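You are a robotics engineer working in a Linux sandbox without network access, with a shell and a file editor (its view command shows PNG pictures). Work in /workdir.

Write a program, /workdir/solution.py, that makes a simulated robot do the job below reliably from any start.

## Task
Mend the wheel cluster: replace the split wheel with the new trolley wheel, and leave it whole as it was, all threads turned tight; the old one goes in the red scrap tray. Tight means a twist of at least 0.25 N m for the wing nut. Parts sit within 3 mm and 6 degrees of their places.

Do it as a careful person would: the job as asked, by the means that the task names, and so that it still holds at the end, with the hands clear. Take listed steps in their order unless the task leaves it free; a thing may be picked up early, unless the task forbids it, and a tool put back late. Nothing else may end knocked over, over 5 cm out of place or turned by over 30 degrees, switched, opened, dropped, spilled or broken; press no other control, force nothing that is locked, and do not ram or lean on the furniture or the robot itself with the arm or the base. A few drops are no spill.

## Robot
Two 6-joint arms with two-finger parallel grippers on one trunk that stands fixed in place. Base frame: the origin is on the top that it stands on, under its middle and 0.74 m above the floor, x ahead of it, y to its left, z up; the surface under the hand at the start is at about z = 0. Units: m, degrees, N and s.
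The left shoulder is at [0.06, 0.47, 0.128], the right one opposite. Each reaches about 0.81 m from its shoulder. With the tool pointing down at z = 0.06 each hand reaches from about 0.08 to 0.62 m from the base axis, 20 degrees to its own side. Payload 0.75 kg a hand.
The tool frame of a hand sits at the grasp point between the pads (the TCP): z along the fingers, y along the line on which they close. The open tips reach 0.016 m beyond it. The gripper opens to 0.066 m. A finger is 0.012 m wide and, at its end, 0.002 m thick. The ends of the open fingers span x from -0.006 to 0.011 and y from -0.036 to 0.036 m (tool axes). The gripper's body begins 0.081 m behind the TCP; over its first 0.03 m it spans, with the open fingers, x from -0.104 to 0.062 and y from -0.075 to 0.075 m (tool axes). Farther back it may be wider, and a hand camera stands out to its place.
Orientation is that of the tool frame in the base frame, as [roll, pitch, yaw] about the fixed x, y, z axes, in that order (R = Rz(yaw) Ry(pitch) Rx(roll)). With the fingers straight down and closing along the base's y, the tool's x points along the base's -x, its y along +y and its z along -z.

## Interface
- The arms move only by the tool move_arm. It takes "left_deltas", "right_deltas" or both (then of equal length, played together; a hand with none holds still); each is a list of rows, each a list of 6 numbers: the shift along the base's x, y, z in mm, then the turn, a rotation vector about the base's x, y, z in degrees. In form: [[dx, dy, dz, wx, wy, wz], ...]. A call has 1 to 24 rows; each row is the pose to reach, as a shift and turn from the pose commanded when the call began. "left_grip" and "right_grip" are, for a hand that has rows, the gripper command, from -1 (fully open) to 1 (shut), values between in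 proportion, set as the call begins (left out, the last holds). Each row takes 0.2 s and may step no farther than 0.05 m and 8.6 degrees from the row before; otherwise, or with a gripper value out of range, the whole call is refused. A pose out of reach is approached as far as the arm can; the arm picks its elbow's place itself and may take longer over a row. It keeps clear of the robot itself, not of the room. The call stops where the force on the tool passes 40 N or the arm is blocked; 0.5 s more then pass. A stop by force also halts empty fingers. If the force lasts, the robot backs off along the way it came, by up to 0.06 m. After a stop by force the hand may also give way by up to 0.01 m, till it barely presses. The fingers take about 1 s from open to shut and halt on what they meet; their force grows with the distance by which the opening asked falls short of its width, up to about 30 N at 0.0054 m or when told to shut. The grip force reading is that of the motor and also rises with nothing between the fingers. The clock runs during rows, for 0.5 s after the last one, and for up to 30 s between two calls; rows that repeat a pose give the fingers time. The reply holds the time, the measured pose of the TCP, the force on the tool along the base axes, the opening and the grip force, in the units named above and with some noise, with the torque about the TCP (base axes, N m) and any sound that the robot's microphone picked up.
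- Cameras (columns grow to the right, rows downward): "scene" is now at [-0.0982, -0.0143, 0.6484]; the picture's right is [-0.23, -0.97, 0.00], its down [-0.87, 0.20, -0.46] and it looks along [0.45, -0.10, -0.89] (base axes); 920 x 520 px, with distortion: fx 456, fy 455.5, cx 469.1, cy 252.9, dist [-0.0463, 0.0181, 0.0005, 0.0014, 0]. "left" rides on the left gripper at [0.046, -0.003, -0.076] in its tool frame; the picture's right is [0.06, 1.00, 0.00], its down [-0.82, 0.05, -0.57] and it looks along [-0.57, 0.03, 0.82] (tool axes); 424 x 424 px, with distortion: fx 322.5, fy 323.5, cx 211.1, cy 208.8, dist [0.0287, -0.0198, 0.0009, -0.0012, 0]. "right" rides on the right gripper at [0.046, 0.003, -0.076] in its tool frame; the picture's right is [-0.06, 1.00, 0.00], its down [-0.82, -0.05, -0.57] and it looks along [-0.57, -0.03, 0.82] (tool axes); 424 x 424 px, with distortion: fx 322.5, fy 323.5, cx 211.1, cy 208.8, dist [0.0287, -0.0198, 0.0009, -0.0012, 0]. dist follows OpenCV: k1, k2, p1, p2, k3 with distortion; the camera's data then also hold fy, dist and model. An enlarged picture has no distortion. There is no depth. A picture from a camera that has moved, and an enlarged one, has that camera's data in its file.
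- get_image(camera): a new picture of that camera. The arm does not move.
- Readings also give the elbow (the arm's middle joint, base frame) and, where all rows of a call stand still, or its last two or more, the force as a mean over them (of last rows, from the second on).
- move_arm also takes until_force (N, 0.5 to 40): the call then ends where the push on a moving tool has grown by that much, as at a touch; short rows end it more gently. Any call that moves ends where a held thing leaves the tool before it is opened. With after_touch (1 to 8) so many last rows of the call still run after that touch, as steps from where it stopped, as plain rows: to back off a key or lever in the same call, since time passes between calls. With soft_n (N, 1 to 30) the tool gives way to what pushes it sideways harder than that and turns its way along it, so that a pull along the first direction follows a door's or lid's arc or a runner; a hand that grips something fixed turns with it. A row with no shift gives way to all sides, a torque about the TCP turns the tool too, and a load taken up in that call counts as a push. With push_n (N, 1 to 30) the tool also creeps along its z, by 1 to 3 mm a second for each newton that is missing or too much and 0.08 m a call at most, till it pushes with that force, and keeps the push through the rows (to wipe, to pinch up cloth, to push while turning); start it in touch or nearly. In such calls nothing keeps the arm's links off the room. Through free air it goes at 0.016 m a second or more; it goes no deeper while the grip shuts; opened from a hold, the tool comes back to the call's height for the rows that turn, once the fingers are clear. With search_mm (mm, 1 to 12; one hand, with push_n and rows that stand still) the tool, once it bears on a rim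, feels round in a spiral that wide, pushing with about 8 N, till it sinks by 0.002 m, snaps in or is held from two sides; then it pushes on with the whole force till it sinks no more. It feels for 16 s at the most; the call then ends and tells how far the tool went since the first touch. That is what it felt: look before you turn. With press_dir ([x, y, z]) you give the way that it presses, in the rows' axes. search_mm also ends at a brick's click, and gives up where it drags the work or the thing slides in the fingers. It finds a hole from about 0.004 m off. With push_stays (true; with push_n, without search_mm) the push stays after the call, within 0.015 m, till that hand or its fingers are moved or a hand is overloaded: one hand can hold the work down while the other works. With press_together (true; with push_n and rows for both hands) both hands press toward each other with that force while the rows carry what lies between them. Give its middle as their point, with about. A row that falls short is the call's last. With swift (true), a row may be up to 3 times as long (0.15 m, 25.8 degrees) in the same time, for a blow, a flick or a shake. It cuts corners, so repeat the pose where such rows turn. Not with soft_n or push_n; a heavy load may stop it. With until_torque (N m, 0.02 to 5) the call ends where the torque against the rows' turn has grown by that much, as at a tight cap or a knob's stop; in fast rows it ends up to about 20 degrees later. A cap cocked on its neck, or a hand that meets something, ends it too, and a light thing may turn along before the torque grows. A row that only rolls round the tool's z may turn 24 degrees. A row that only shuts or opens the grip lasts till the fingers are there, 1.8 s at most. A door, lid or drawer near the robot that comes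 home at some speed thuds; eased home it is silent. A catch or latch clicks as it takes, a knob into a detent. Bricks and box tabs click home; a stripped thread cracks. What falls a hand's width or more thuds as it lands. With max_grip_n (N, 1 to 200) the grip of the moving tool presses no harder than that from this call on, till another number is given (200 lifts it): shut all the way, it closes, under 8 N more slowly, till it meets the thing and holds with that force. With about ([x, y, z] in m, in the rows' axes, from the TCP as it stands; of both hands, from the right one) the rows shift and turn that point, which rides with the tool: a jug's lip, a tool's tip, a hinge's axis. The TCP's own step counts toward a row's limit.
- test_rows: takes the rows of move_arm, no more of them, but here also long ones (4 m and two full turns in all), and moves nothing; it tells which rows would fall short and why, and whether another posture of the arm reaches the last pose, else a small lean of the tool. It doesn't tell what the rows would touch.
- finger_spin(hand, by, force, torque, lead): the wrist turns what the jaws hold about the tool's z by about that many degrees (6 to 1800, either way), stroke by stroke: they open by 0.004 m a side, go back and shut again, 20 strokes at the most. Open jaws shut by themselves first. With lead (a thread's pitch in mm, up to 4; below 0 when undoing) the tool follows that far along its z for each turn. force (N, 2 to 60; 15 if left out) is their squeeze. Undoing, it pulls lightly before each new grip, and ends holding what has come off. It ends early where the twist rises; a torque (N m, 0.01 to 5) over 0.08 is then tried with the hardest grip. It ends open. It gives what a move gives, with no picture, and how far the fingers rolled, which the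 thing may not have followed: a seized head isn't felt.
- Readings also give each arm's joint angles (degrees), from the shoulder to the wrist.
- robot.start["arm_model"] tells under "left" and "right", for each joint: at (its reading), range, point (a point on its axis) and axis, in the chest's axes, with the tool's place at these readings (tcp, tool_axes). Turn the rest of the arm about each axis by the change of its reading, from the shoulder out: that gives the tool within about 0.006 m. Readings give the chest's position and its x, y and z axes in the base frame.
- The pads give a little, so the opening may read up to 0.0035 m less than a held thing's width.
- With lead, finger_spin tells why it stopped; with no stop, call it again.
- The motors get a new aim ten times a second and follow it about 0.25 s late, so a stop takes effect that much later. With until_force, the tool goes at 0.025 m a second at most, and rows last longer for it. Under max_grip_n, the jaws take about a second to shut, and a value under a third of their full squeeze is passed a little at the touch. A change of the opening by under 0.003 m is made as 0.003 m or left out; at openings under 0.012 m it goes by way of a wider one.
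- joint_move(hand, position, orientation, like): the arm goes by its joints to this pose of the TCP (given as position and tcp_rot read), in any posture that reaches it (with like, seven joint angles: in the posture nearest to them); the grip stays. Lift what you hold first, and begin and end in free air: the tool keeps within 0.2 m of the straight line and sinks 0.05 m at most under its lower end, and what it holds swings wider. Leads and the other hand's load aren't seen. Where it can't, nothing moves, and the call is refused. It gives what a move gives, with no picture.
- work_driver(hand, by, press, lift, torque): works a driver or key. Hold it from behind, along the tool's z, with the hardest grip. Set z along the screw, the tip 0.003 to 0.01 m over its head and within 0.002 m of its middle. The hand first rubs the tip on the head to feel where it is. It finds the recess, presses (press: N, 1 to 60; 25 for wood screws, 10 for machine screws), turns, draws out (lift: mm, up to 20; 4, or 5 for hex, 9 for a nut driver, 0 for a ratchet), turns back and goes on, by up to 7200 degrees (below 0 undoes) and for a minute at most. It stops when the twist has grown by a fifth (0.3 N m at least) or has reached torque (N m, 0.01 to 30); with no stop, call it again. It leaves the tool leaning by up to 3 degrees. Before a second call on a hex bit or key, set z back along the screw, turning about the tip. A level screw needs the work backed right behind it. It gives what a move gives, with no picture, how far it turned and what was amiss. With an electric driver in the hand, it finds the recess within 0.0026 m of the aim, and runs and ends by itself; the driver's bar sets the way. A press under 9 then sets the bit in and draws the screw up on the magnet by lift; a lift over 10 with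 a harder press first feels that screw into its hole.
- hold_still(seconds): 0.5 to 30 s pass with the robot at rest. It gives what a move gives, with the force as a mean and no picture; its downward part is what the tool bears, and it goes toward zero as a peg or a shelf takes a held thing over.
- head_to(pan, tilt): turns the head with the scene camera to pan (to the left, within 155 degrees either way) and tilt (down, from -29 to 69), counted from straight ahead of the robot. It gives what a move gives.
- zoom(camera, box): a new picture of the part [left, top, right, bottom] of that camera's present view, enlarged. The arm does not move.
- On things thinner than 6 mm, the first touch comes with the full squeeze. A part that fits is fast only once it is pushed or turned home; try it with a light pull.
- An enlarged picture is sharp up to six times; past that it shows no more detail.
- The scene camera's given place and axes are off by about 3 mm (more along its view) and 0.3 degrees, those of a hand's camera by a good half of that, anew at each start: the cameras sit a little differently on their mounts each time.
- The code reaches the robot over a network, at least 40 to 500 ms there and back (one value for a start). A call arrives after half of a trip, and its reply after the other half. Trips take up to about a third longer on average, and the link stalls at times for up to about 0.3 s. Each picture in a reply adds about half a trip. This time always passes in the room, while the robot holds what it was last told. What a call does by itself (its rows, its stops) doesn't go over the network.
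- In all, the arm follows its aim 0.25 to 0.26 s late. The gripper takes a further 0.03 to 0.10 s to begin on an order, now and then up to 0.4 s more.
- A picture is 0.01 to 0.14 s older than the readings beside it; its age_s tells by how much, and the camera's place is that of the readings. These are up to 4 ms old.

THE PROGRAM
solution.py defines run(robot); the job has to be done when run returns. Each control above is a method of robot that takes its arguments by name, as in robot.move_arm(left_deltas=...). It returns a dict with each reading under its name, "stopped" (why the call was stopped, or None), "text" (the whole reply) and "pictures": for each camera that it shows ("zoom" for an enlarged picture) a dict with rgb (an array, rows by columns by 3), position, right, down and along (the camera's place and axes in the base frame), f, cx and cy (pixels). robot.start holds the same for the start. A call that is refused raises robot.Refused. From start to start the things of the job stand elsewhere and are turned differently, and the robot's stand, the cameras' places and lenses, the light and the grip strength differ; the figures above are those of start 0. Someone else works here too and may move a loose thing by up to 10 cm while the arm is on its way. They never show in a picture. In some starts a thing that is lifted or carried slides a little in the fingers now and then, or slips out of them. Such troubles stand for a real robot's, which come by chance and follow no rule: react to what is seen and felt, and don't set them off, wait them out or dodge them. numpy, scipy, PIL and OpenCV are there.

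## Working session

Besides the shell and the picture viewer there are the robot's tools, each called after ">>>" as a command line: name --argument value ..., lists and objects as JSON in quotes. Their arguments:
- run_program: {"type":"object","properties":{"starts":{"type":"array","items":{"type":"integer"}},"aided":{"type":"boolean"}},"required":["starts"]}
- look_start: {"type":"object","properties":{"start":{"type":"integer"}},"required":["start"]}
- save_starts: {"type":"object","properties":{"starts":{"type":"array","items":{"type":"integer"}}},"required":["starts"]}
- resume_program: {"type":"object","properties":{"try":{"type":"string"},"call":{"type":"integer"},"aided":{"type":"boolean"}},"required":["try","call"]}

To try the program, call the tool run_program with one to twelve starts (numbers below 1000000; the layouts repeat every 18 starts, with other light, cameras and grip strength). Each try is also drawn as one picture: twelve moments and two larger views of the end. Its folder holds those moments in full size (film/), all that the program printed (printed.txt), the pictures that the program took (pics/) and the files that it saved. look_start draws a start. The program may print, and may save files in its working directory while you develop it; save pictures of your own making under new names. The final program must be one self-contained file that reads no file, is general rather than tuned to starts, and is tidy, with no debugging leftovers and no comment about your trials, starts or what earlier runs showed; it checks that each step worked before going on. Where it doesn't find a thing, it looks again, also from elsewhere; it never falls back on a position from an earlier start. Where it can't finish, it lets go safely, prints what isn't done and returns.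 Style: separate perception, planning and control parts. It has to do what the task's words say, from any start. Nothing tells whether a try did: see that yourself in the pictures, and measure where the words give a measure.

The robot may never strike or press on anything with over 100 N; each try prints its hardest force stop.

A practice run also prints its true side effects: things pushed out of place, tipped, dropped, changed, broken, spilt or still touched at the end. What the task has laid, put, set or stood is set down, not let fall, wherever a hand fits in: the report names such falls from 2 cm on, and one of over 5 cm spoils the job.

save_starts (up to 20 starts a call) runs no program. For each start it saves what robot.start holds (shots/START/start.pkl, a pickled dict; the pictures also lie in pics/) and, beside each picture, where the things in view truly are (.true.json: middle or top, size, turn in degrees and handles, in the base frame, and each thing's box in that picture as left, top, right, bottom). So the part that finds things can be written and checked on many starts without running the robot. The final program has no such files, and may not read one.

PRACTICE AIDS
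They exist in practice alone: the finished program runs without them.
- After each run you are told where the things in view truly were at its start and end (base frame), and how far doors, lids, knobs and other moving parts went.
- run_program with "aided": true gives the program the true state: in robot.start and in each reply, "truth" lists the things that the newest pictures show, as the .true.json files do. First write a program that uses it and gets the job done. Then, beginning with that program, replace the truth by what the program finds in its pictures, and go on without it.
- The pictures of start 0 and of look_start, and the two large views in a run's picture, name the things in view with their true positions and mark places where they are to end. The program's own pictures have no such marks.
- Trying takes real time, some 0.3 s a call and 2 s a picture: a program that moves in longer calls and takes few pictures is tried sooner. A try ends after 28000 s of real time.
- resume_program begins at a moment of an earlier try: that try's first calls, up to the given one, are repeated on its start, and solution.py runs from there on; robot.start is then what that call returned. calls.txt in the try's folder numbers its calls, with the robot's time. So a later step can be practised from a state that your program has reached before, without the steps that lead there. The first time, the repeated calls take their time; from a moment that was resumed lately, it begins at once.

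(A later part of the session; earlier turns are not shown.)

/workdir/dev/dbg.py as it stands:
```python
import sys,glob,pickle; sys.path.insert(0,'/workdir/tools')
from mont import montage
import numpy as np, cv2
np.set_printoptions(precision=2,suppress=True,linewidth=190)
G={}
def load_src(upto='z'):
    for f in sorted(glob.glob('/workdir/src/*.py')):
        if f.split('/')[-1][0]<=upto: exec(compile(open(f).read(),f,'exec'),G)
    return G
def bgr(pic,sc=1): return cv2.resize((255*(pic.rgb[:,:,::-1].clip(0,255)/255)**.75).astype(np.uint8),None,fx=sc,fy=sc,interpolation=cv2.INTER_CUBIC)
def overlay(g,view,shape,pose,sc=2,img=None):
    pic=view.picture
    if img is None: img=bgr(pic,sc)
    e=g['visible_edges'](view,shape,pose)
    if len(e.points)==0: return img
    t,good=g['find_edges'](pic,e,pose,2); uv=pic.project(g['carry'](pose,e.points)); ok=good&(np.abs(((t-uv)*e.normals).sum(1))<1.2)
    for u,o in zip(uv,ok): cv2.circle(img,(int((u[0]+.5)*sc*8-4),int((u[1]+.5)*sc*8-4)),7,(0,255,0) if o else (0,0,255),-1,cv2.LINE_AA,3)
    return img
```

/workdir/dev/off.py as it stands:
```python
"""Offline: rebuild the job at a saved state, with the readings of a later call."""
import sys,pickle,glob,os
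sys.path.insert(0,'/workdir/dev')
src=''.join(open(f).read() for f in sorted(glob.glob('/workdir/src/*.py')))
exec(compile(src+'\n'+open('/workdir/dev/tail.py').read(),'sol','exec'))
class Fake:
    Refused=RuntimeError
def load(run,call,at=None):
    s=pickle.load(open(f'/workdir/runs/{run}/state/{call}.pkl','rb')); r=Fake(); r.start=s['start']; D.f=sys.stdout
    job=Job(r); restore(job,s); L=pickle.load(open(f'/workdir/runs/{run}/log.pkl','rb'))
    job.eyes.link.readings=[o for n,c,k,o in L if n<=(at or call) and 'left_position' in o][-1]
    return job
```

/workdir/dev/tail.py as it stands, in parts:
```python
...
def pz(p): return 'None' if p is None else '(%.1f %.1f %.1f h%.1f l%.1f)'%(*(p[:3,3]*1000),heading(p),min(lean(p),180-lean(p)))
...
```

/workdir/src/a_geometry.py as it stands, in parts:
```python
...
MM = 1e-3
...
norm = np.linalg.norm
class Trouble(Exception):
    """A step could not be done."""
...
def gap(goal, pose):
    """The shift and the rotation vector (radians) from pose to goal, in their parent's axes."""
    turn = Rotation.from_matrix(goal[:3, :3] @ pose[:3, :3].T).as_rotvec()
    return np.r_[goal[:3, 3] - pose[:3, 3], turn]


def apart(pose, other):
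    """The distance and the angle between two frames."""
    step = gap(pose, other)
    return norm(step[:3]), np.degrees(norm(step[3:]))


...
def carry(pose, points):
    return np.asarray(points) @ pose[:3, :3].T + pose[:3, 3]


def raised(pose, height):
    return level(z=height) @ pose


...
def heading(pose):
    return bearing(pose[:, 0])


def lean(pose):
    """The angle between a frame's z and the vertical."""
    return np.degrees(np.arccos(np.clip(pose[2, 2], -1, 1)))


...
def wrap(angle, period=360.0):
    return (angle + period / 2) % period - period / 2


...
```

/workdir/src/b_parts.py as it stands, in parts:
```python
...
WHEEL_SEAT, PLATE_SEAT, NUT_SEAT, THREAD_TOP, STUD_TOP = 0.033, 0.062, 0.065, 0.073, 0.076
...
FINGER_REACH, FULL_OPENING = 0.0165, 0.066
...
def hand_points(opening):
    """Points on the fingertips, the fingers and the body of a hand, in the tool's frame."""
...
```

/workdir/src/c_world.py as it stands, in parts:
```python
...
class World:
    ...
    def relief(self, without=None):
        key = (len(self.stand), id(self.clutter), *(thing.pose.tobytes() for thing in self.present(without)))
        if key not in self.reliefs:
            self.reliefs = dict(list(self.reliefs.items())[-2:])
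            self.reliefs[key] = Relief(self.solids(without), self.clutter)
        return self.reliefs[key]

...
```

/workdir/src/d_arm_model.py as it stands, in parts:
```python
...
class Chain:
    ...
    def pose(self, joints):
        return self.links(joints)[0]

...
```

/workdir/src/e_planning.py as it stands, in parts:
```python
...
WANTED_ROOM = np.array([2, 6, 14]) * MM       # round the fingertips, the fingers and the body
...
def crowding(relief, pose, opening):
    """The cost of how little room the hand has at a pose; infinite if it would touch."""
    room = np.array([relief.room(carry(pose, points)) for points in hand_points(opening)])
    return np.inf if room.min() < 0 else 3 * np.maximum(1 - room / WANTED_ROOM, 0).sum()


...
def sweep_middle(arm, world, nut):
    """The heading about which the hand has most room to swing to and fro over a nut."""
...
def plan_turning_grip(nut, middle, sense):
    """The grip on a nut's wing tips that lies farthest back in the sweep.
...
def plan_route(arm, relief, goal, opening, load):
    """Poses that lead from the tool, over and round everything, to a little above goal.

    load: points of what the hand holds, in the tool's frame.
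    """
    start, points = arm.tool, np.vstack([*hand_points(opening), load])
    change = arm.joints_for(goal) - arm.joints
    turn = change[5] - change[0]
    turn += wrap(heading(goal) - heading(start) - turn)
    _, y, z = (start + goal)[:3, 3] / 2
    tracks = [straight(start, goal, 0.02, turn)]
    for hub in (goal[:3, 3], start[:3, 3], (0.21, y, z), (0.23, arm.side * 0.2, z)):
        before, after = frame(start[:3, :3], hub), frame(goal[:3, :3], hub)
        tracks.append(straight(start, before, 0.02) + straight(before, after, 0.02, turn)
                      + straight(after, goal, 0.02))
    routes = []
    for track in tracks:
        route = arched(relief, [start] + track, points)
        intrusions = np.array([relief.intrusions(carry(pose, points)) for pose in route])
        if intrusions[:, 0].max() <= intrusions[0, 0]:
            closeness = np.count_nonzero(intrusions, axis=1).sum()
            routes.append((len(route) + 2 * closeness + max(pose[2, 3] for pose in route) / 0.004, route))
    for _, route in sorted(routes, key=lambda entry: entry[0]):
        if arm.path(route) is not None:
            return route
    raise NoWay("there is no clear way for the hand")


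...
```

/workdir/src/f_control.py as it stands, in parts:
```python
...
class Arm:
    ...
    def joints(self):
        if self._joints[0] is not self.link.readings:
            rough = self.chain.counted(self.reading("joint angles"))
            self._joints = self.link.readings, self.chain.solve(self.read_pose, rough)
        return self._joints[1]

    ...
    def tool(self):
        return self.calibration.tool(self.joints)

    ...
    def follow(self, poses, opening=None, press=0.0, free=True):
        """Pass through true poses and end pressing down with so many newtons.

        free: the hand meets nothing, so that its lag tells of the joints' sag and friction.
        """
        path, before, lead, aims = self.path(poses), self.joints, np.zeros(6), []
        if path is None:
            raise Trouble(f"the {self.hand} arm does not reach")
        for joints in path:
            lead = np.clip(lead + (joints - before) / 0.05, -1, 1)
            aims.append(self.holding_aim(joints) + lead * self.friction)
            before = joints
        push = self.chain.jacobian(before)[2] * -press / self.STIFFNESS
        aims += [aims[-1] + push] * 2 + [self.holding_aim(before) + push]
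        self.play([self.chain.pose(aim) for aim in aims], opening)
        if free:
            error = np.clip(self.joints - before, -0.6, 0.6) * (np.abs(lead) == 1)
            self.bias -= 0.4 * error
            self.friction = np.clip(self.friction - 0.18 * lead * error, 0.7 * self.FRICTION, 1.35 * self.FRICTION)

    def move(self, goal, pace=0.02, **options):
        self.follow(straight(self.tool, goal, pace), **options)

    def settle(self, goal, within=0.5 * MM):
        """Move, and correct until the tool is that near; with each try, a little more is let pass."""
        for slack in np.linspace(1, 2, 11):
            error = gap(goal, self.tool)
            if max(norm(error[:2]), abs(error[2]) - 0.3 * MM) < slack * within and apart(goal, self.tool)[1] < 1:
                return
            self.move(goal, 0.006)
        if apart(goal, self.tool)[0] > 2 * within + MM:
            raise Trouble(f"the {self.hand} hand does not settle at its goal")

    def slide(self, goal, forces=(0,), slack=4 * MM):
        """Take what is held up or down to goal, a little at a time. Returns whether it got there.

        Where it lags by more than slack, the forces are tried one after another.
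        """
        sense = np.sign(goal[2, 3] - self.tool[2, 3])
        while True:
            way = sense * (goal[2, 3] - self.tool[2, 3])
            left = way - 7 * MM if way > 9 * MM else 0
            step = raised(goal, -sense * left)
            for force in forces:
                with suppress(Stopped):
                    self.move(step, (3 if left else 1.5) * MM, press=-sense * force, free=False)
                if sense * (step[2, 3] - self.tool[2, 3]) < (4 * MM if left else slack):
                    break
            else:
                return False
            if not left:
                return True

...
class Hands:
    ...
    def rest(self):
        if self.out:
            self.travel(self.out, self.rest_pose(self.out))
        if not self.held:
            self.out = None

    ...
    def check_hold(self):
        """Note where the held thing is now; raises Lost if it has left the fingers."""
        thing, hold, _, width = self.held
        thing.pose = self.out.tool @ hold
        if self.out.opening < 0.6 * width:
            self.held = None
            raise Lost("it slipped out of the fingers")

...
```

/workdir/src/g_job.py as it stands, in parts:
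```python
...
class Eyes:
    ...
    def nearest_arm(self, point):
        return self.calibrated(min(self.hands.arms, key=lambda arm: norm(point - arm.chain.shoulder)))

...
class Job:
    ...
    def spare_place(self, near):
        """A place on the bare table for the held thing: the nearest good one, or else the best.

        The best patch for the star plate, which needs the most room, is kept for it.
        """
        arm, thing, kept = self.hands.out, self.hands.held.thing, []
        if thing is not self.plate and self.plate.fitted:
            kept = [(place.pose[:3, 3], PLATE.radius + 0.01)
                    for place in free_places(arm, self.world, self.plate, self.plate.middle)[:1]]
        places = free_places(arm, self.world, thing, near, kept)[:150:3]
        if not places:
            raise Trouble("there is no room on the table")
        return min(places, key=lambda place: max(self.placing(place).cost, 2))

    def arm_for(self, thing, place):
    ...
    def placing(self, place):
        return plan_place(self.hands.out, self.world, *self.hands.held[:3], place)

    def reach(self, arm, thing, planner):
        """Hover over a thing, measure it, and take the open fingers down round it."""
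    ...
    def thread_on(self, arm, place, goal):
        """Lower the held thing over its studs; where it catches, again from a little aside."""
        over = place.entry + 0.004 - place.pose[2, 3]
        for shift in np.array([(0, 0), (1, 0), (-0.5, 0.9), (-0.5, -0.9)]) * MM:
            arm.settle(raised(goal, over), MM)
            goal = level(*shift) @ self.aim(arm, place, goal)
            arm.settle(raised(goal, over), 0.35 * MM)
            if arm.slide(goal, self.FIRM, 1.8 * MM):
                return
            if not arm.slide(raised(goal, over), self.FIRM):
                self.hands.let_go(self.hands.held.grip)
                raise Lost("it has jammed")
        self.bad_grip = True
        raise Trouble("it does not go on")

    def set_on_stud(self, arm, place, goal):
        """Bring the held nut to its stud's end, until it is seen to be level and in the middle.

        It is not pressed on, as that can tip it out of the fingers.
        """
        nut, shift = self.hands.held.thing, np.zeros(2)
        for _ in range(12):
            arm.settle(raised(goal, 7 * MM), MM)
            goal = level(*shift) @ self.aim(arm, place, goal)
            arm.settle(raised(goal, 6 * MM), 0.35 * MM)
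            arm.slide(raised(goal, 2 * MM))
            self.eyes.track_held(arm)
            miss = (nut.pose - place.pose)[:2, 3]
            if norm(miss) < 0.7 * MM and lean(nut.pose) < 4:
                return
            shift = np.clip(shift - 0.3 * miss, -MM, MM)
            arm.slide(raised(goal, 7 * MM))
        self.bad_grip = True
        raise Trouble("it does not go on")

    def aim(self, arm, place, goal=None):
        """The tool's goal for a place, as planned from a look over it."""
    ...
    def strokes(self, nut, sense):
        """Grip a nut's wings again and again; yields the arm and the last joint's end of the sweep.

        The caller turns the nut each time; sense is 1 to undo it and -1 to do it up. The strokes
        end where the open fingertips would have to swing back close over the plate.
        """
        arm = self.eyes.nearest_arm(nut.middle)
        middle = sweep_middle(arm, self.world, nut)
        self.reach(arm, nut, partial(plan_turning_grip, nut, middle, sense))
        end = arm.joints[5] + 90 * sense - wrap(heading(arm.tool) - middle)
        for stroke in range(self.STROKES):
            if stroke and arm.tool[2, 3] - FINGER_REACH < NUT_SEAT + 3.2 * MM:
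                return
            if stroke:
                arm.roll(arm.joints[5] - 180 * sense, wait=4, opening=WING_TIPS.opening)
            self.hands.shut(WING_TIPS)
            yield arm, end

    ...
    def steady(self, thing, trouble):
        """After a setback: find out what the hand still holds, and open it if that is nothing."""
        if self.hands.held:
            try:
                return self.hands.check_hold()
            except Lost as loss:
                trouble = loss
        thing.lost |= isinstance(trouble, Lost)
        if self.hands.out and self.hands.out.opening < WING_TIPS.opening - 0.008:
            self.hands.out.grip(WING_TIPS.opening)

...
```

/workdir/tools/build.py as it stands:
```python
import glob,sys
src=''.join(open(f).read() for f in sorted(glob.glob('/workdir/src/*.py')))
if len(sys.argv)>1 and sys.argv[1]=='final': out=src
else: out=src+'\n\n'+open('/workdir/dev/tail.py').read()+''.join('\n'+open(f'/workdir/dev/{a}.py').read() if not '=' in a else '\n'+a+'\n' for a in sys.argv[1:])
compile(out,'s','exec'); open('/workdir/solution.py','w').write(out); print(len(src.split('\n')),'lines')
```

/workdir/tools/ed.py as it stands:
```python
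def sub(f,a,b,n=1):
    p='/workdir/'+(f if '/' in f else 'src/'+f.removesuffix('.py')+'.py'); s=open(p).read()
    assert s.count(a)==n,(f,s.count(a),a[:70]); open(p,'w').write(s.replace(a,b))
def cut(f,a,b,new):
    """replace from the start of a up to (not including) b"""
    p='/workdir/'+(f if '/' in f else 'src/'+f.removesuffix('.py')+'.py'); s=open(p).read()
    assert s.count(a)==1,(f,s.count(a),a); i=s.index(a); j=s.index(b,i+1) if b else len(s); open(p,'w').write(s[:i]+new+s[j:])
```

```bash
cd /workdir; cat > /tmp/e1.py <<'EOF'
exec(open('/workdir/tools/ed.py').read())
sub('f_control','''            self.bias -= 0.4 * error
            self.friction = np.clip(self.friction - 0.18 * lead * error, 0.7 * self.FRICTION, 1.35 * self.FRICTION)
''','''            self.bias = self.bias - 0.22 * error
            self.friction = np.clip(self.friction - 0.07 * lead * error, 0.5 * self.FRICTION, 1.6 * self.FRICTION)
''')
cut('f_control','        for slack in np.linspace(1, 2, 11):','    def slide(self','''        bias, least = self.bias, np.inf
        for tries in range(20):
            error = gap(goal, self.tool)
            miss = max(norm(error[:2]), abs(error[2]) - 0.3 * MM)
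            if miss < (1 + tries / 10) * within and apart(goal, self.tool)[1] < 1:
                return
            least = min(least, miss)
            if tries > 6 and least > 2 * MM:
                break
            self.move(goal, 0.006)
        self.bias = bias
        raise Trouble(f"the {self.hand} hand does not settle at its goal")

''')
cut('g_job','        nut, shift = self.hands.held.thing, np.zeros(2)','        self.bad_grip = True\n        raise Trouble("it does not go on")\n\n    def aim','''        nut = self.hands.held.thing
        arm.settle(raised(goal, 8 * MM), MM)
        goal = self.aim(arm, place, goal)
        for _ in range(8):
            arm.settle(raised(goal, 3 * MM), 0.4 * MM)
            goal = self.aim(arm, place, goal)
            miss = (nut.pose - place.pose)[:3, 3]
            if norm(miss[:2]) < 0.7 * MM and miss[2] < 4.2 * MM and lean(nut.pose) < 4:
                return
''')
sub('e_planning','''    room = np.array([relief.room(carry(pose, points)) for points in hand_points(opening)])
''','''    tips, fingers, body = (carry(pose, points) for points in hand_points(opening))
    tips[:, 2] = np.maximum(tips[:, 2], WANTED_ROOM[0] + 1e-6)      # they may come down to the table
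    room = np.array([relief.room(points) for points in (tips, fingers, body)])
''')
sub('g_job','''        return min(places, key=lambda place: max(self.placing(place).cost, 2))
''','''        costs = np.array([self.placing(place).cost for place in places])
        return places[np.argmax(costs <= costs.min() + 2)]
''')
sub('g_job','the nearest good one, or else the best.','the nearest that is about as good as any.')
sub('e_planning','''    for hub in (goal[:3, 3], start[:3, 3], (0.21, y, z), (0.23, arm.side * 0.2, z)):
''','''    for hub in (goal[:3, 3], start[:3, 3], (0.21, y, z), *((0.23, arm.side * out, z) for out in (0.2, 0.3))):
''')
sub('g_job','''        if self.hands.held:
            try:
                return self.hands.check_hold()
''','''        if isinstance(trouble, NoWay):
            with suppress(Trouble):
                self.hands.rest()
        if self.hands.held:
            try:
                return self.hands.check_hold()
''')
cut('g_job','        The caller turns the nut each time;','            if stroke:\n','''        The caller turns the nut each time; sense is 1 to undo it and -1 to do it up. The strokes
        end where the hand has got too high on the wings, or its fingertips too near the plate.
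        """
        arm = self.eyes.nearest_arm(nut.middle)
        middle = sweep_middle(arm, self.world, nut)
        planner = partial(plan_turning_grip, nut, middle, sense)
        self.reach(arm, nut, planner)
        end = arm.joints[5] + 90 * sense - wrap(heading(arm.tool) - middle)
        for stroke in range(self.STROKES):
            lowest, highest = NUT_SEAT + FINGER_REACH + 3.2 * MM, planner().pose[2, 3] + 1.3 * MM
            if stroke and not lowest < arm.tool[2, 3] < highest:
                return
''')
EOF
python3 /tmp/e1.py; sed -n '/    def strokes/,/    def turn/p' src/g_job.py; cat > /tmp/r.py <<'EOF'
exec(open('/workdir/dev/off.py').read())
job=load('027_start2002',180); arm=job.hands.out; nut=job.nuts[2]
p=plan_turning_grip(nut,sweep_middle(arm,job.world,nut),1)
try: print(len(plan_route(arm,job.world.relief(),p.pose,.05,hand_points(0)[0])))
except NoWay: print('noway')
job=load('027_start2002',89); job.hands.held.hold[2,3]=.0175; print(pz(job.spare_place(job.nuts[0].middle).pose))
EOF
python3 /tmp/r.py
```

```text
    def strokes(self, nut, sense):
        """Grip a nut's wings again and again; yields the arm and the last joint's end of the sweep.

        The caller turns the nut each time; sense is 1 to undo it and -1 to do it up. The strokes
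        end where the hand has got too high on the wings, or its fingertips too near the plate.
        """
        arm = self.eyes.nearest_arm(nut.middle)
        middle = sweep_middle(arm, self.world, nut)
        planner = partial(plan_turning_grip, nut, middle, sense)
        self.reach(arm, nut, planner)
        end = arm.joints[5] + 90 * sense - wrap(heading(arm.tool) - middle)
        for stroke in range(self.STROKES):
            lowest, highest = NUT_SEAT + FINGER_REACH + 3.2 * MM, planner().pose[2, 3] + 1.3 * MM
            if stroke and not lowest < arm.tool[2, 3] < highest:
                return
            if stroke:
                arm.roll(arm.joints[5] - 180 * sense, wait=4, opening=WING_TIPS.opening)
            self.hands.shut(WING_TIPS)
            yield arm, end

    def turn(self, arm, nut, angle, **options):
38
(100.0 140.0 0.0 h0.0 l0.0)
```

```bash
cd /workdir && ls && wc -l src/* && python3 tools/build.py && wc -l solution.py && ls runs | tail -15
```

```text
bak
dev
pics
runs
shots
solution.py
src
start0
tools
view
  134 src/a_geometry.py
  165 src/b_parts.py
  252 src/c_perception.py
  159 src/c_world.py
  124 src/d_arm_model.py
  231 src/e_planning.py
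  280 src/f_control.py
  544 src/g_job.py
 1889 total
1890 lines
1993 solution.py
026_start1010
026_start1013
026_start1016
027_start2000
027_start2001
027_start2002
027_start2003
027_start2004
027_start2005
027_start2006
027_start2007
027_start2008
027_start2009
027_start2010
027_start2011
```

```bash
cd /workdir && cat src/g_job.py
```

```text
# ========================================================================= the job

class Eyes:
    """Takes the pictures that it needs, and keeps the world's poses up to date."""

    HEAD_POSES = ((0, 62), (30, 58), (-30, 58), (0, 45))
    SURE = 0.55                     # the share of a shape's edges that has to be seen

    def __init__(self, link, hands, world):
        self.link, self.hands, self.world = link, hands, world
        self.head_correction = np.eye(4)

    def overview(self, box=None):
        picture = self.link.picture("scene", box)
        picture.pose = self.head_correction @ picture.pose
        return picture

    def overviews(self):
        self.hands.rest()
        for pan, tilt in self.HEAD_POSES:
            self.link.call("head_to", pan=pan, tilt=tilt)
            yield self.overview()

    def enlarged(self, picture, point, radius):
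        half = max(45, 2.6 * radius * picture.scale_at(point))
        size = np.array([picture.width, picture.height])
        middle = np.clip(picture.project(point), half, size - half)
        return self.overview([*(middle - half), *(middle + half)])

    def search(self, picture, kind, near=None, fingers=()):
        """The best fit of a kind of thing at the patches of its colour, or None."""
        known, fits = [*fingers, *self.world.solids()], []
        relief = self.world.relief() if kind.grips else Relief([], self.world.clutter)
        points = [relief.meet(picture, patch, kind.middle) for patch in colour_patches(picture, kind, known)[:12]]
        points = [point for point in points if point is not None]
        if near is not None:
            points = [point for point in points if norm((point - near)[:2]) < 0.2] or points
        for point in points[:6]:
            close = picture if fingers or not kind.grips else self.enlarged(picture, point, kind.radius)
            view = self.world.view(close, None, point[2] - kind.middle + 0.01, fingers)
            fits.append(identify([view], kind, point, 0.012 + 0.3 * kind.radius))
            if fits[-1].support > 0.78:
                break
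        return max((fit for fit in fits if fit.support > self.SURE and fit.count > 25), key=merit, default=None)

    def find_cluster(self):
        """Fix the world's frame by the cluster. Returns the stud of the split wheel."""
        for picture in self.overviews():
            fit = self.search(picture, CLUSTER)
            if fit:
                cluster = level(*fit.pose[:2, 3], 0, heading(fit.pose))
                split_stud = darkest_wheel(picture, fit.pose)
                self.head_correction = cluster @ inv(fit.pose)
                self.world.set_cluster(cluster, split_stud)
                return split_stud
        raise Trouble("the cluster is not to be seen")

    def find(self, thing):
        """Look for a thing with the head's camera, and then with a hand's all round its last place."""
        near = None if thing.pose is None else thing.middle
        thing.lost, thing.fitted = True, False
        fits = (self.search(picture, thing.kind, near) for picture in self.overviews())
        fit = next(filter(None, itertools.chain(fits, self.search_by_hand(thing.kind, near))), None)
        if fit is None:
            raise Trouble(f"the {thing.name} is not to be seen")
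        thing.seen_at(fit.pose)
        if near is not None and thing.kind.grips:
            self.examine(thing)
        elif lean(thing.pose) < 10:
            thing.pose = raised(upright(thing.pose), -thing.pose[2, 3])

    def tour(self, arm, point, height):
        """Take the hand from one viewpoint over a point to the next."""
        for pose in viewpoints(arm, self.world, point, height):
            with suppress(NoWay):
                self.hands.travel(arm, pose)
                yield pose

    def search_by_hand(self, kind, near):
        for point in ([] if near is None else [near * [1, 1, 0]]) + [self.world.cluster[:3, 3]]:
            arm = self.nearest_arm(point)
            for _ in itertools.islice(self.tour(arm, point, 0.17), 6):
                yield self.search(arm.look(), kind, near, arm.fingers())

    def examine(self, thing):
        """Measure how a thing lies, from several sides."""
        arm = self.nearest_arm(thing.middle)
        views = [self.world.view(self.look(arm, thing), thing, thing.pose[2, 3] + 0.005, arm.fingers())
                 for _ in itertools.islice(self.tour(arm, thing.middle, 0.055 + thing.kind.radius), 3)]
        if views:
            fit = max(identify(views, thing.kind, thing.middle, 0.012),
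                      locate(views, thing.kind.shape, [thing.pose], spread(8, 15), 0.012, 2, 12), key=merit)
            if fit.support < self.SURE:
                raise Lost("it does not look the same from near by")
            thing.seen_at(fit.pose)
            thing.fitted = self.world.on_stud(thing)

    def map_clutter(self):
        self.world.clutter = clutter_heights(next(self.overviews()), self.world.solids())

    def nearest_arm(self, point):
        return self.calibrated(min(self.hands.arms, key=lambda arm: norm(point - arm.chain.shoulder)))

    def cluster_shape(self, without=None):
        return moved(self.world.solids(without), inv(self.world.cluster))

    def calibrated(self, arm):
        """The arm, once it has seen its fingers and, from three sides, the cluster."""
        calibration, cluster = arm.calibration, self.world.cluster
        if len(calibration.views) >= 3:
            return arm
        for _ in self.tour(arm, cluster[:3, 3] + [0, 0, 0.05], 0.105):
            picture = arm.look()
            if not calibration.finger_views:
                fit = locate([View(picture, [], [])], finger_shape(arm.opening), [arm.tool], spread(2, 0.3), 0.006)
                if fit.support > 0.4:
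                    calibration.add_fingers(inv(picture.pose) @ fit.pose, fit.covariance)
                    picture.pose = arm.tool @ calibration.mount
            guesses = [cluster @ level(yaw=turn) for turn in (0, -6, 6)]
            fit = locate([View(picture, arm.fingers(), [])], self.cluster_shape(), guesses, spread(20, 5), 0.045, 4, 10)
            if fit.support > self.SURE and fit.count > 120:
                calibration.add_view(arm.joints, inv(picture.pose) @ fit.pose, fit.covariance, cluster)
            if len(calibration.views) >= 3:
                return arm
        raise Trouble(f"the {arm.hand} hand's camera does not make out the cluster")

    def look(self, arm, subject):
        """A picture from a hand; over the board, the arm's pose is corrected by what it shows."""
        picture, cluster = arm.look(), self.world.cluster
        if self.world.over_board(subject.pose):
            before = arm.calibration.correction
            fit = refine([View(picture, arm.fingers(), [])], self.cluster_shape(), cluster,
                         before @ cluster, spread(1.5, 0.25))
            if fit.support > self.SURE and fit.count > 60:
                arm.calibration.correction = cluster @ inv(fit.pose) @ before
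                picture.pose = arm.tool @ arm.calibration.mount
        return picture

    def track(self, arm, thing):
        """Measure a thing that should lie under the hand."""
        kind, level_now = thing.kind, lean(thing.pose) < 4
        view = self.world.view(self.look(arm, thing), thing, thing.pose[2, 3], arm.fingers())
        turns = np.arange(-kind.period / 2, kind.period / 2, 15) if level_now and kind.period else [0]
        sigma = spread((1, 1, 2), (1, 1, 10)) if thing.fitted else spread((10, 10, 2.5), (2, 2, 10))
        fit = locate([view], kind.shape, [thing.pose @ level(yaw=turn) for turn in turns], sigma,
                     0.005 if thing.fitted else 0.02, 4)
        if fit.support < self.SURE or fit.count < 25:
            raise Lost("it is not where it was")
        if thing.fitted and abs(fit.pose[2, 3] - thing.pose[2, 3]) < 2 * MM:
            known = level(*thing.pose[:3, 3], heading(fit.pose))
            fit = refine([view], kind.shape, fit.pose, known, spread((1, 1, 0.05), (0.2, 0.2, 10)), 3)
        thing.seen_at(fit.pose)

    def confirm(self, arm, thing):
        """See that a thing under the hand is still in its place. Returns by how much it is off."""
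        before = thing.pose
        try:
            self.track(arm, thing)
        except Lost:
            self.find(thing)
            raise Trouble(f"the {thing.name} had to be sought again") from None
        if apart(thing.pose, before)[0] > 0.015:
            raise Trouble(f"the {thing.name} has moved")
        return (thing.pose - before)[:3, 3]

    def track_held(self, arm):
        """Measure how the held thing sits in the fingers."""
        self.hands.check_hold()
        thing, hold = self.hands.held[:2]
        picture = self.look(arm, thing)
        view = View(picture, arm.fingers(), self.world.solids(thing))
        guesses = [arm.tool @ pitched(angle) @ hold for angle in (0, -10, 10)]
        fit = locate([view], thing.kind.shape, guesses[:1], spread(3, 4), 0.006)
        if fit.support < 0.7:
            fit = max(fit, locate([view], thing.kind.shape, guesses, spread(5, 8), 0.012, 4, 12), key=merit)
        if fit.support > 0.45:
            self.hands.held = self.hands.held._replace(hold=inv(arm.tool) @ fit.pose)
        self.hands.check_hold()


class Job:
    TIGHT_TWIST = 0.5               # N m as read: twice what is asked, as the joints' friction is in it
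    FIRM = (0, 3, 6)                # N beyond the usual, for a part that drags on its studs
    STROKES = 5                     # half turns between two looks at a nut

    def __init__(self, robot):
        self.world, link = World(), Link(robot)
        self.hands = Hands(link, self.world)
        self.eyes = Eyes(link, self.hands, self.world)
        self.nuts = [self.world.add(f"wing nut {index + 1}", NUT) for index in range(3)]
        self.plate = self.world.add("star plate", PLATE)
        self.split_wheel = self.world.add("split wheel", SPLIT_WHEEL)
        self.new_wheel = self.world.add("new wheel", WHEEL)
        self.tray = self.world.add("scrap tray", TRAY)
        self.axle = None
        self.bad_grip = False       # the held thing would not go on

    def steps(self):
        """(what, the thing that it is about, an action that says whether it is done)"""
        return [
            ("find the parts", None, self.survey),
            *((f"take off {nut.name}", nut, partial(self.take_off, nut)) for nut in self.nuts),
            ("take off the star plate", self.plate, partial(self.lay_down, self.plate)),
            ("put the split wheel in the scrap tray", self.split_wheel, self.scrap),
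            ("fit the new wheel", self.new_wheel, self.fit_wheel),
            ("put the star plate back", self.plate, self.fit_plate),
            *((f"tighten {nut.name}", nut, partial(self.fasten, index)) for index, nut in enumerate(self.nuts)),
        ]

    # ---- the steps

    def survey(self):
        self.hands.clear_view()
        split_stud = self.eyes.find_cluster()
        cluster = self.world.cluster
        self.axle = cluster @ stud_frame(split_stud, WHEEL_SEAT)
        self.split_wheel.fit_at(self.axle)
        self.plate.fit_at(raised(cluster, PLATE_SEAT))
        for index, nut in enumerate(self.nuts):
            nut.fit_at(level(*(cluster @ stud_frame(index, NUT_SEAT))[:3, 3], heading(cluster)))
        self.eyes.find(self.tray)
        self.eyes.find(self.new_wheel)
        self.eyes.map_clutter()
        return True

    def take_off(self, nut):
        if not nut.fitted:
            return self.lay_down(nut)
        self.unscrew(nut)
        return False

    def lay_down(self, thing):
        if self.hands.held or not self.world.stands_free(thing):
            self.bring(thing, None)
        return self.world.stands_free(thing)

    def scrap(self):
        wheel, tray = self.split_wheel, self.tray
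        if tray.lost:
            self.eyes.find(tray)
        if self.hands.held or not self.world.in_tray(wheel, tray):
            self.bring(wheel, Place(raised(tray.pose, TRAY_FLOOR), None), tray)
            self.eyes.find(tray)
        return self.world.in_tray(wheel, tray)

    def fit_wheel(self):
        self.bring(self.new_wheel, Place(self.axle, STUD_TOP))
        return self.new_wheel.fitted

    def fit_plate(self):
        self.bring(self.plate, Place(raised(self.world.cluster, PLATE_SEAT), STUD_TOP))
        return self.plate.fitted

    def fasten(self, index):
        if self.nuts[index].fitted:
            return self.screw_down(self.nuts[index])
        self.bring(self.nuts[index], Place(self.world.cluster @ stud_frame(index, THREAD_TOP), STUD_TOP))
        return False

    # ---- carrying

    def bring(self, thing, place, holder=None):
        """Take a thing to a place, or else to the bare table, from where that is easier.

        holder: the loose thing that the place is in.
        """
        if not self.hands.held:
            self.pick(self.eyes.calibrated(self.arm_for(thing, place)), thing)
        arm = self.hands.out
        self.eyes.track_held(arm)
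        if place is None or self.bad_grip or self.placing(place).pose is None:
            place, holder = self.spare_place(thing.middle if place is None else place.pose[:3, 3]), None
        goal = self.aim(arm, place)
        if holder:
            goal = frame(origin=self.eyes.confirm(arm, holder)) @ goal
        self.put(arm, place, goal)

    def spare_place(self, near):
        """A place on the bare table for the held thing: the nearest that is about as good as any.

        The best patch for the star plate, which needs the most room, is kept for it.
        """
        arm, thing, kept = self.hands.out, self.hands.held.thing, []
        if thing is not self.plate and self.plate.fitted:
            kept = [(place.pose[:3, 3], PLATE.radius + 0.01)
                    for place in free_places(arm, self.world, self.plate, self.plate.middle)[:1]]
        places = free_places(arm, self.world, thing, near, kept)[:150:3]
        if not places:
            raise Trouble("there is no room on the table")
        costs = np.array([self.placing(place).cost for place in places])
        return places[np.argmax(costs <= costs.min() + 2)]

    def arm_for(self, thing, place):
        def cost(arm):
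            grasp = plan_grasp(arm, self.world, thing)
            total = grasp.cost + 0.3 * (arm is not self.hands.out)
            if place and grasp.pose is not None:
                hold = inv(grasp.pose) @ thing.pose
                total += min(30, plan_place(arm, self.world, thing, hold, grasp.grip, place).cost)
            return total + 3 * norm((thing.middle - arm.chain.shoulder)[:2])

        return min(self.hands.arms, key=cost)

    def placing(self, place):
        return plan_place(self.hands.out, self.world, *self.hands.held[:3], place)

    def reach(self, arm, thing, planner):
        """Hover over a thing, measure it, and take the open fingers down round it."""
        plan = planner()
        for _ in range(4):
            if plan.pose is None:
                break
            try:
                self.hands.travel(arm, plan.pose, plan.grip.opening)
                self.eyes.track(arm, thing)
                before, plan = plan, planner()
                if plan.grip == before.grip and np.less(apart(plan.pose, before.pose), (0.006, 12)).all():
                    arm.settle(raised(plan.pose, min(0.025, arm.tool[2, 3] - plan.pose[2, 3])), MM)
                    arm.settle(plan.pose)
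                    return plan
            except Trouble as trouble:
                if not isinstance(trouble, Lost):
                    arm.failures.append(plan.pose)
                raise
        raise Lost("the hand finds no way to grip it")

    def pick(self, arm, thing):
        grip = self.reach(arm, thing, partial(plan_grasp, arm, self.world, thing)).grip
        self.hands.shut(grip)
        if not self.lift(arm, thing, grip):
            self.hands.let_go(grip)
            raise Trouble("it does not come off")

    def lift(self, arm, thing, grip):
        """Raise what the fingers have shut on, with only a light pull. Returns whether it came."""
        start, hold = arm.tool, inv(arm.tool) @ thing.pose
        hold[1, 3] -= carry(hold, [0, 0, grip.height])[1]
        self.hands.held, self.bad_grip = Held(thing, hold, grip, arm.opening), False
        height = max(STUD_TOP + 0.005 - thing.pose[2, 3] if thing.fitted else 0, 0.012)
        threaded = thing.kind is NUT and thing.fitted
        if ((not threaded or arm.slide(raised(start, 5 * MM), slack=3 * MM))
                and arm.slide(raised(start, height), (0,) if threaded else self.FIRM)):
            thing.fitted = False
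            self.hands.check_hold()
            return True
        arm.slide(start)
        self.hands.held = None
        return False

    def put(self, arm, place, goal):
        thing, _, grip, _ = self.hands.held
        if place.entry and thing.kind is NUT:
            self.set_on_stud(arm, place, goal)
        elif place.entry:
            self.thread_on(arm, place, goal)
        elif not arm.slide(goal):
            self.world.taken.append((place.pose[:3, 3], thing.kind.radius))
            raise Trouble("something lies in its way")
        self.hands.check_hold()
        self.hands.let_go(grip)
        self.eyes.track(arm, thing)
        if place.entry and norm((thing.pose - place.pose)[:3, 3]) < 2.5 * MM and lean(thing.pose) < 6:
            thing.fit_at(level(*place.pose[:3, 3], heading(thing.pose)))

    def thread_on(self, arm, place, goal):
        """Lower the held thing over its studs; where it catches, again from a little aside."""
        over = place.entry + 0.004 - place.pose[2, 3]
        for shift in np.array([(0, 0), (1, 0), (-0.5, 0.9), (-0.5, -0.9)]) * MM:
            arm.settle(raised(goal, over), MM)
            goal = level(*shift) @ self.aim(arm, place, goal)
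            arm.settle(raised(goal, over), 0.35 * MM)
            if arm.slide(goal, self.FIRM, 1.8 * MM):
                return
            if not arm.slide(raised(goal, over), self.FIRM):
                self.hands.let_go(self.hands.held.grip)
                raise Lost("it has jammed")
        self.bad_grip = True
        raise Trouble("it does not go on")

    def set_on_stud(self, arm, place, goal):
        """Bring the held nut to its stud's end, until it is seen to be level and in the middle.

        It is not pressed on, as that can tip it out of the fingers.
        """
        nut = self.hands.held.thing
        arm.settle(raised(goal, 8 * MM), MM)
        goal = self.aim(arm, place, goal)
        for _ in range(8):
            arm.settle(raised(goal, 3 * MM), 0.4 * MM)
            goal = self.aim(arm, place, goal)
            miss = (nut.pose - place.pose)[:3, 3]
            if norm(miss[:2]) < 0.7 * MM and miss[2] < 4.2 * MM and lean(nut.pose) < 4:
                return
        self.bad_grip = True
        raise Trouble("it does not go on")

    def aim(self, arm, place, goal=None):
        """The tool's goal for a place, as planned from a look over it."""
        for _ in range(3):
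            if goal is None:
                goal = self.placing(place).pose
                if goal is None:
                    break
                self.hands.travel(arm, goal)
            self.eyes.track_held(arm)
            before, goal = goal, self.placing(place).pose
            if goal is not None and np.less(apart(goal, before), (0.008, 8)).all():
                return goal
            goal = None
        raise Trouble("the hand finds no way to set it down")

    # ---- turning

    def strokes(self, nut, sense):
        """Grip a nut's wings again and again; yields the arm and the last joint's end of the sweep.

        The caller turns the nut each time; sense is 1 to undo it and -1 to do it up. The strokes
        end where the hand has got too high on the wings, or its fingertips too near the plate.
        """
        arm = self.eyes.nearest_arm(nut.middle)
        middle = sweep_middle(arm, self.world, nut)
        planner = partial(plan_turning_grip, nut, middle, sense)
        self.reach(arm, nut, planner)
        end = arm.joints[5] + 90 * sense - wrap(heading(arm.tool) - middle)
        for stroke in range(self.STROKES):
            lowest, highest = NUT_SEAT + FINGER_REACH + 3.2 * MM, planner().pose[2, 3] + 1.3 * MM
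            if stroke and not lowest < arm.tool[2, 3] < highest:
                return
            if stroke:
                arm.roll(arm.joints[5] - 180 * sense, wait=4, opening=WING_TIPS.opening)
            self.hands.shut(WING_TIPS)
            yield arm, end

    def turn(self, arm, nut, angle, **options):
        """Turn a gripped nut till the last joint is at an angle. Returns whether that was cut short."""
        start, height = arm.joints[5], nut.pose[2, 3]
        rise = np.clip(height + THREAD_PITCH * (angle - start) / 360, NUT_SEAT, max(height, THREAD_TOP)) - height
        stopped = arm.roll(angle + np.sign(angle - start), rise, **options)
        turned = arm.joints[5] - start
        nut.pose = nut.pose @ level(z=rise * min(1, abs(turned) / max(abs(angle - start), 1)), yaw=turned)
        if arm.opening < WING_TIPS.width - 4 * MM:
            raise Trouble("the fingers slipped off its wings")
        return bool(stopped)

    def unscrew(self, nut):
        """Some strokes on a nut. Once it may be free, each of them ends with a light pull."""
        for arm, end in self.strokes(nut, 1):
            if self.turn(arm, nut, end):
                raise Trouble("it does not turn")
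            if nut.pose[2, 3] > THREAD_TOP - 1.3 * THREAD_PITCH and self.lift(arm, nut, WING_TIPS):
                return
            if arm.adrift:
                break
        self.hands.let_go(WING_TIPS)

    def screw_down(self, nut):
        """Some strokes on a nut. Returns whether it is tight and seen to sit on the plate."""
        for arm, end in self.strokes(nut, -1):
            height = nut.pose[2, 3]
            if height > THREAD_TOP - 1.5 * THREAD_PITCH:
                lower = min(height + TURNING_HEIGHT - 1.5 * MM - arm.tool[2, 3], 0)
                arm.move(raised(arm.tool, lower), press=1.0, free=False)
            near_seat = height < NUT_SEAT + THREAD_PITCH or nut.twist > 0.25
            if (near_seat or self.turn(arm, nut, end, until_torque=0.2)) and not self.tighten(arm, nut, end):
                break
            if nut.twist >= self.TIGHT_TWIST:
                break
        self.hands.let_go(WING_TIPS)
        if nut.twist < self.TIGHT_TWIST:
            return False
        self.eyes.track(arm, nut)
        if nut.pose[2, 3] > NUT_SEAT + 2 * MM:
            nut.twist = 0.0
            self.unscrew(nut)
            raise Trouble("it went tight above the plate")
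        return True

    def tighten(self, arm, nut, end):
        """Turn on in steps that get smaller as the twist grows. Returns whether the grip held."""
        width, twist = arm.opening, min(nut.twist, self.TIGHT_TWIST - 0.1)
        nut.twist = twist
        while nut.twist < self.TIGHT_TWIST and arm.joints[5] > end + 2:
            step = np.clip((self.TIGHT_TWIST - max(twist, nut.twist)) / 0.03, 3, 15)
            self.turn(arm, nut, max(arm.joints[5] - step, end))
            if arm.opening < width - 1.7 * MM:
                return False
            twist, nut.twist = arm.twist, (twist + arm.twist) / 2
        return True

    # ---- keeping on

    def persist(self, thing, action):
        """Repeat an action until it is done, and see to what goes wrong on the way."""
        setbacks = 0
        for _ in range(40):
            try:
                if thing and thing.lost:
                    self.eyes.find(thing)
                if action():
                    return
            except Trouble as trouble:
                setbacks += 1
                if thing is None or setbacks > 8:
                    raise
                print(f"  {thing.name}: {trouble}")
                self.steady(thing, trouble)
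        raise Trouble("it does not get any further")

    def steady(self, thing, trouble):
        """After a setback: find out what the hand still holds, and open it if that is nothing."""
        if isinstance(trouble, NoWay):
            with suppress(Trouble):
                self.hands.rest()
        if self.hands.held:
            try:
                return self.hands.check_hold()
            except Lost as loss:
                trouble = loss
        thing.lost |= isinstance(trouble, Lost)
        if self.hands.out and self.hands.out.opening < WING_TIPS.opening - 0.008:
            self.hands.out.grip(WING_TIPS.opening)

    def finish(self):
        """Set down what is still held, and take the hands away."""
        if self.hands.held:
            self.persist(self.hands.held.thing, lambda: not self.hands.held or self.lay_down(self.hands.held.thing))
        self.hands.rest()


def run(robot):
    job = Job(robot)
    steps = job.steps()
    try:
        while steps:
            job.persist(*steps[0][1:])
            print(f"Done: {steps.pop(0)[0]}.")
    except Trouble as trouble:
        print(f"Stopped: {trouble}. Not done: {'; '.join(step[0] for step in steps)}.")
    try:
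        job.finish()
    except Trouble as trouble:
        print(f"The hands are not clear: {trouble}.")
```

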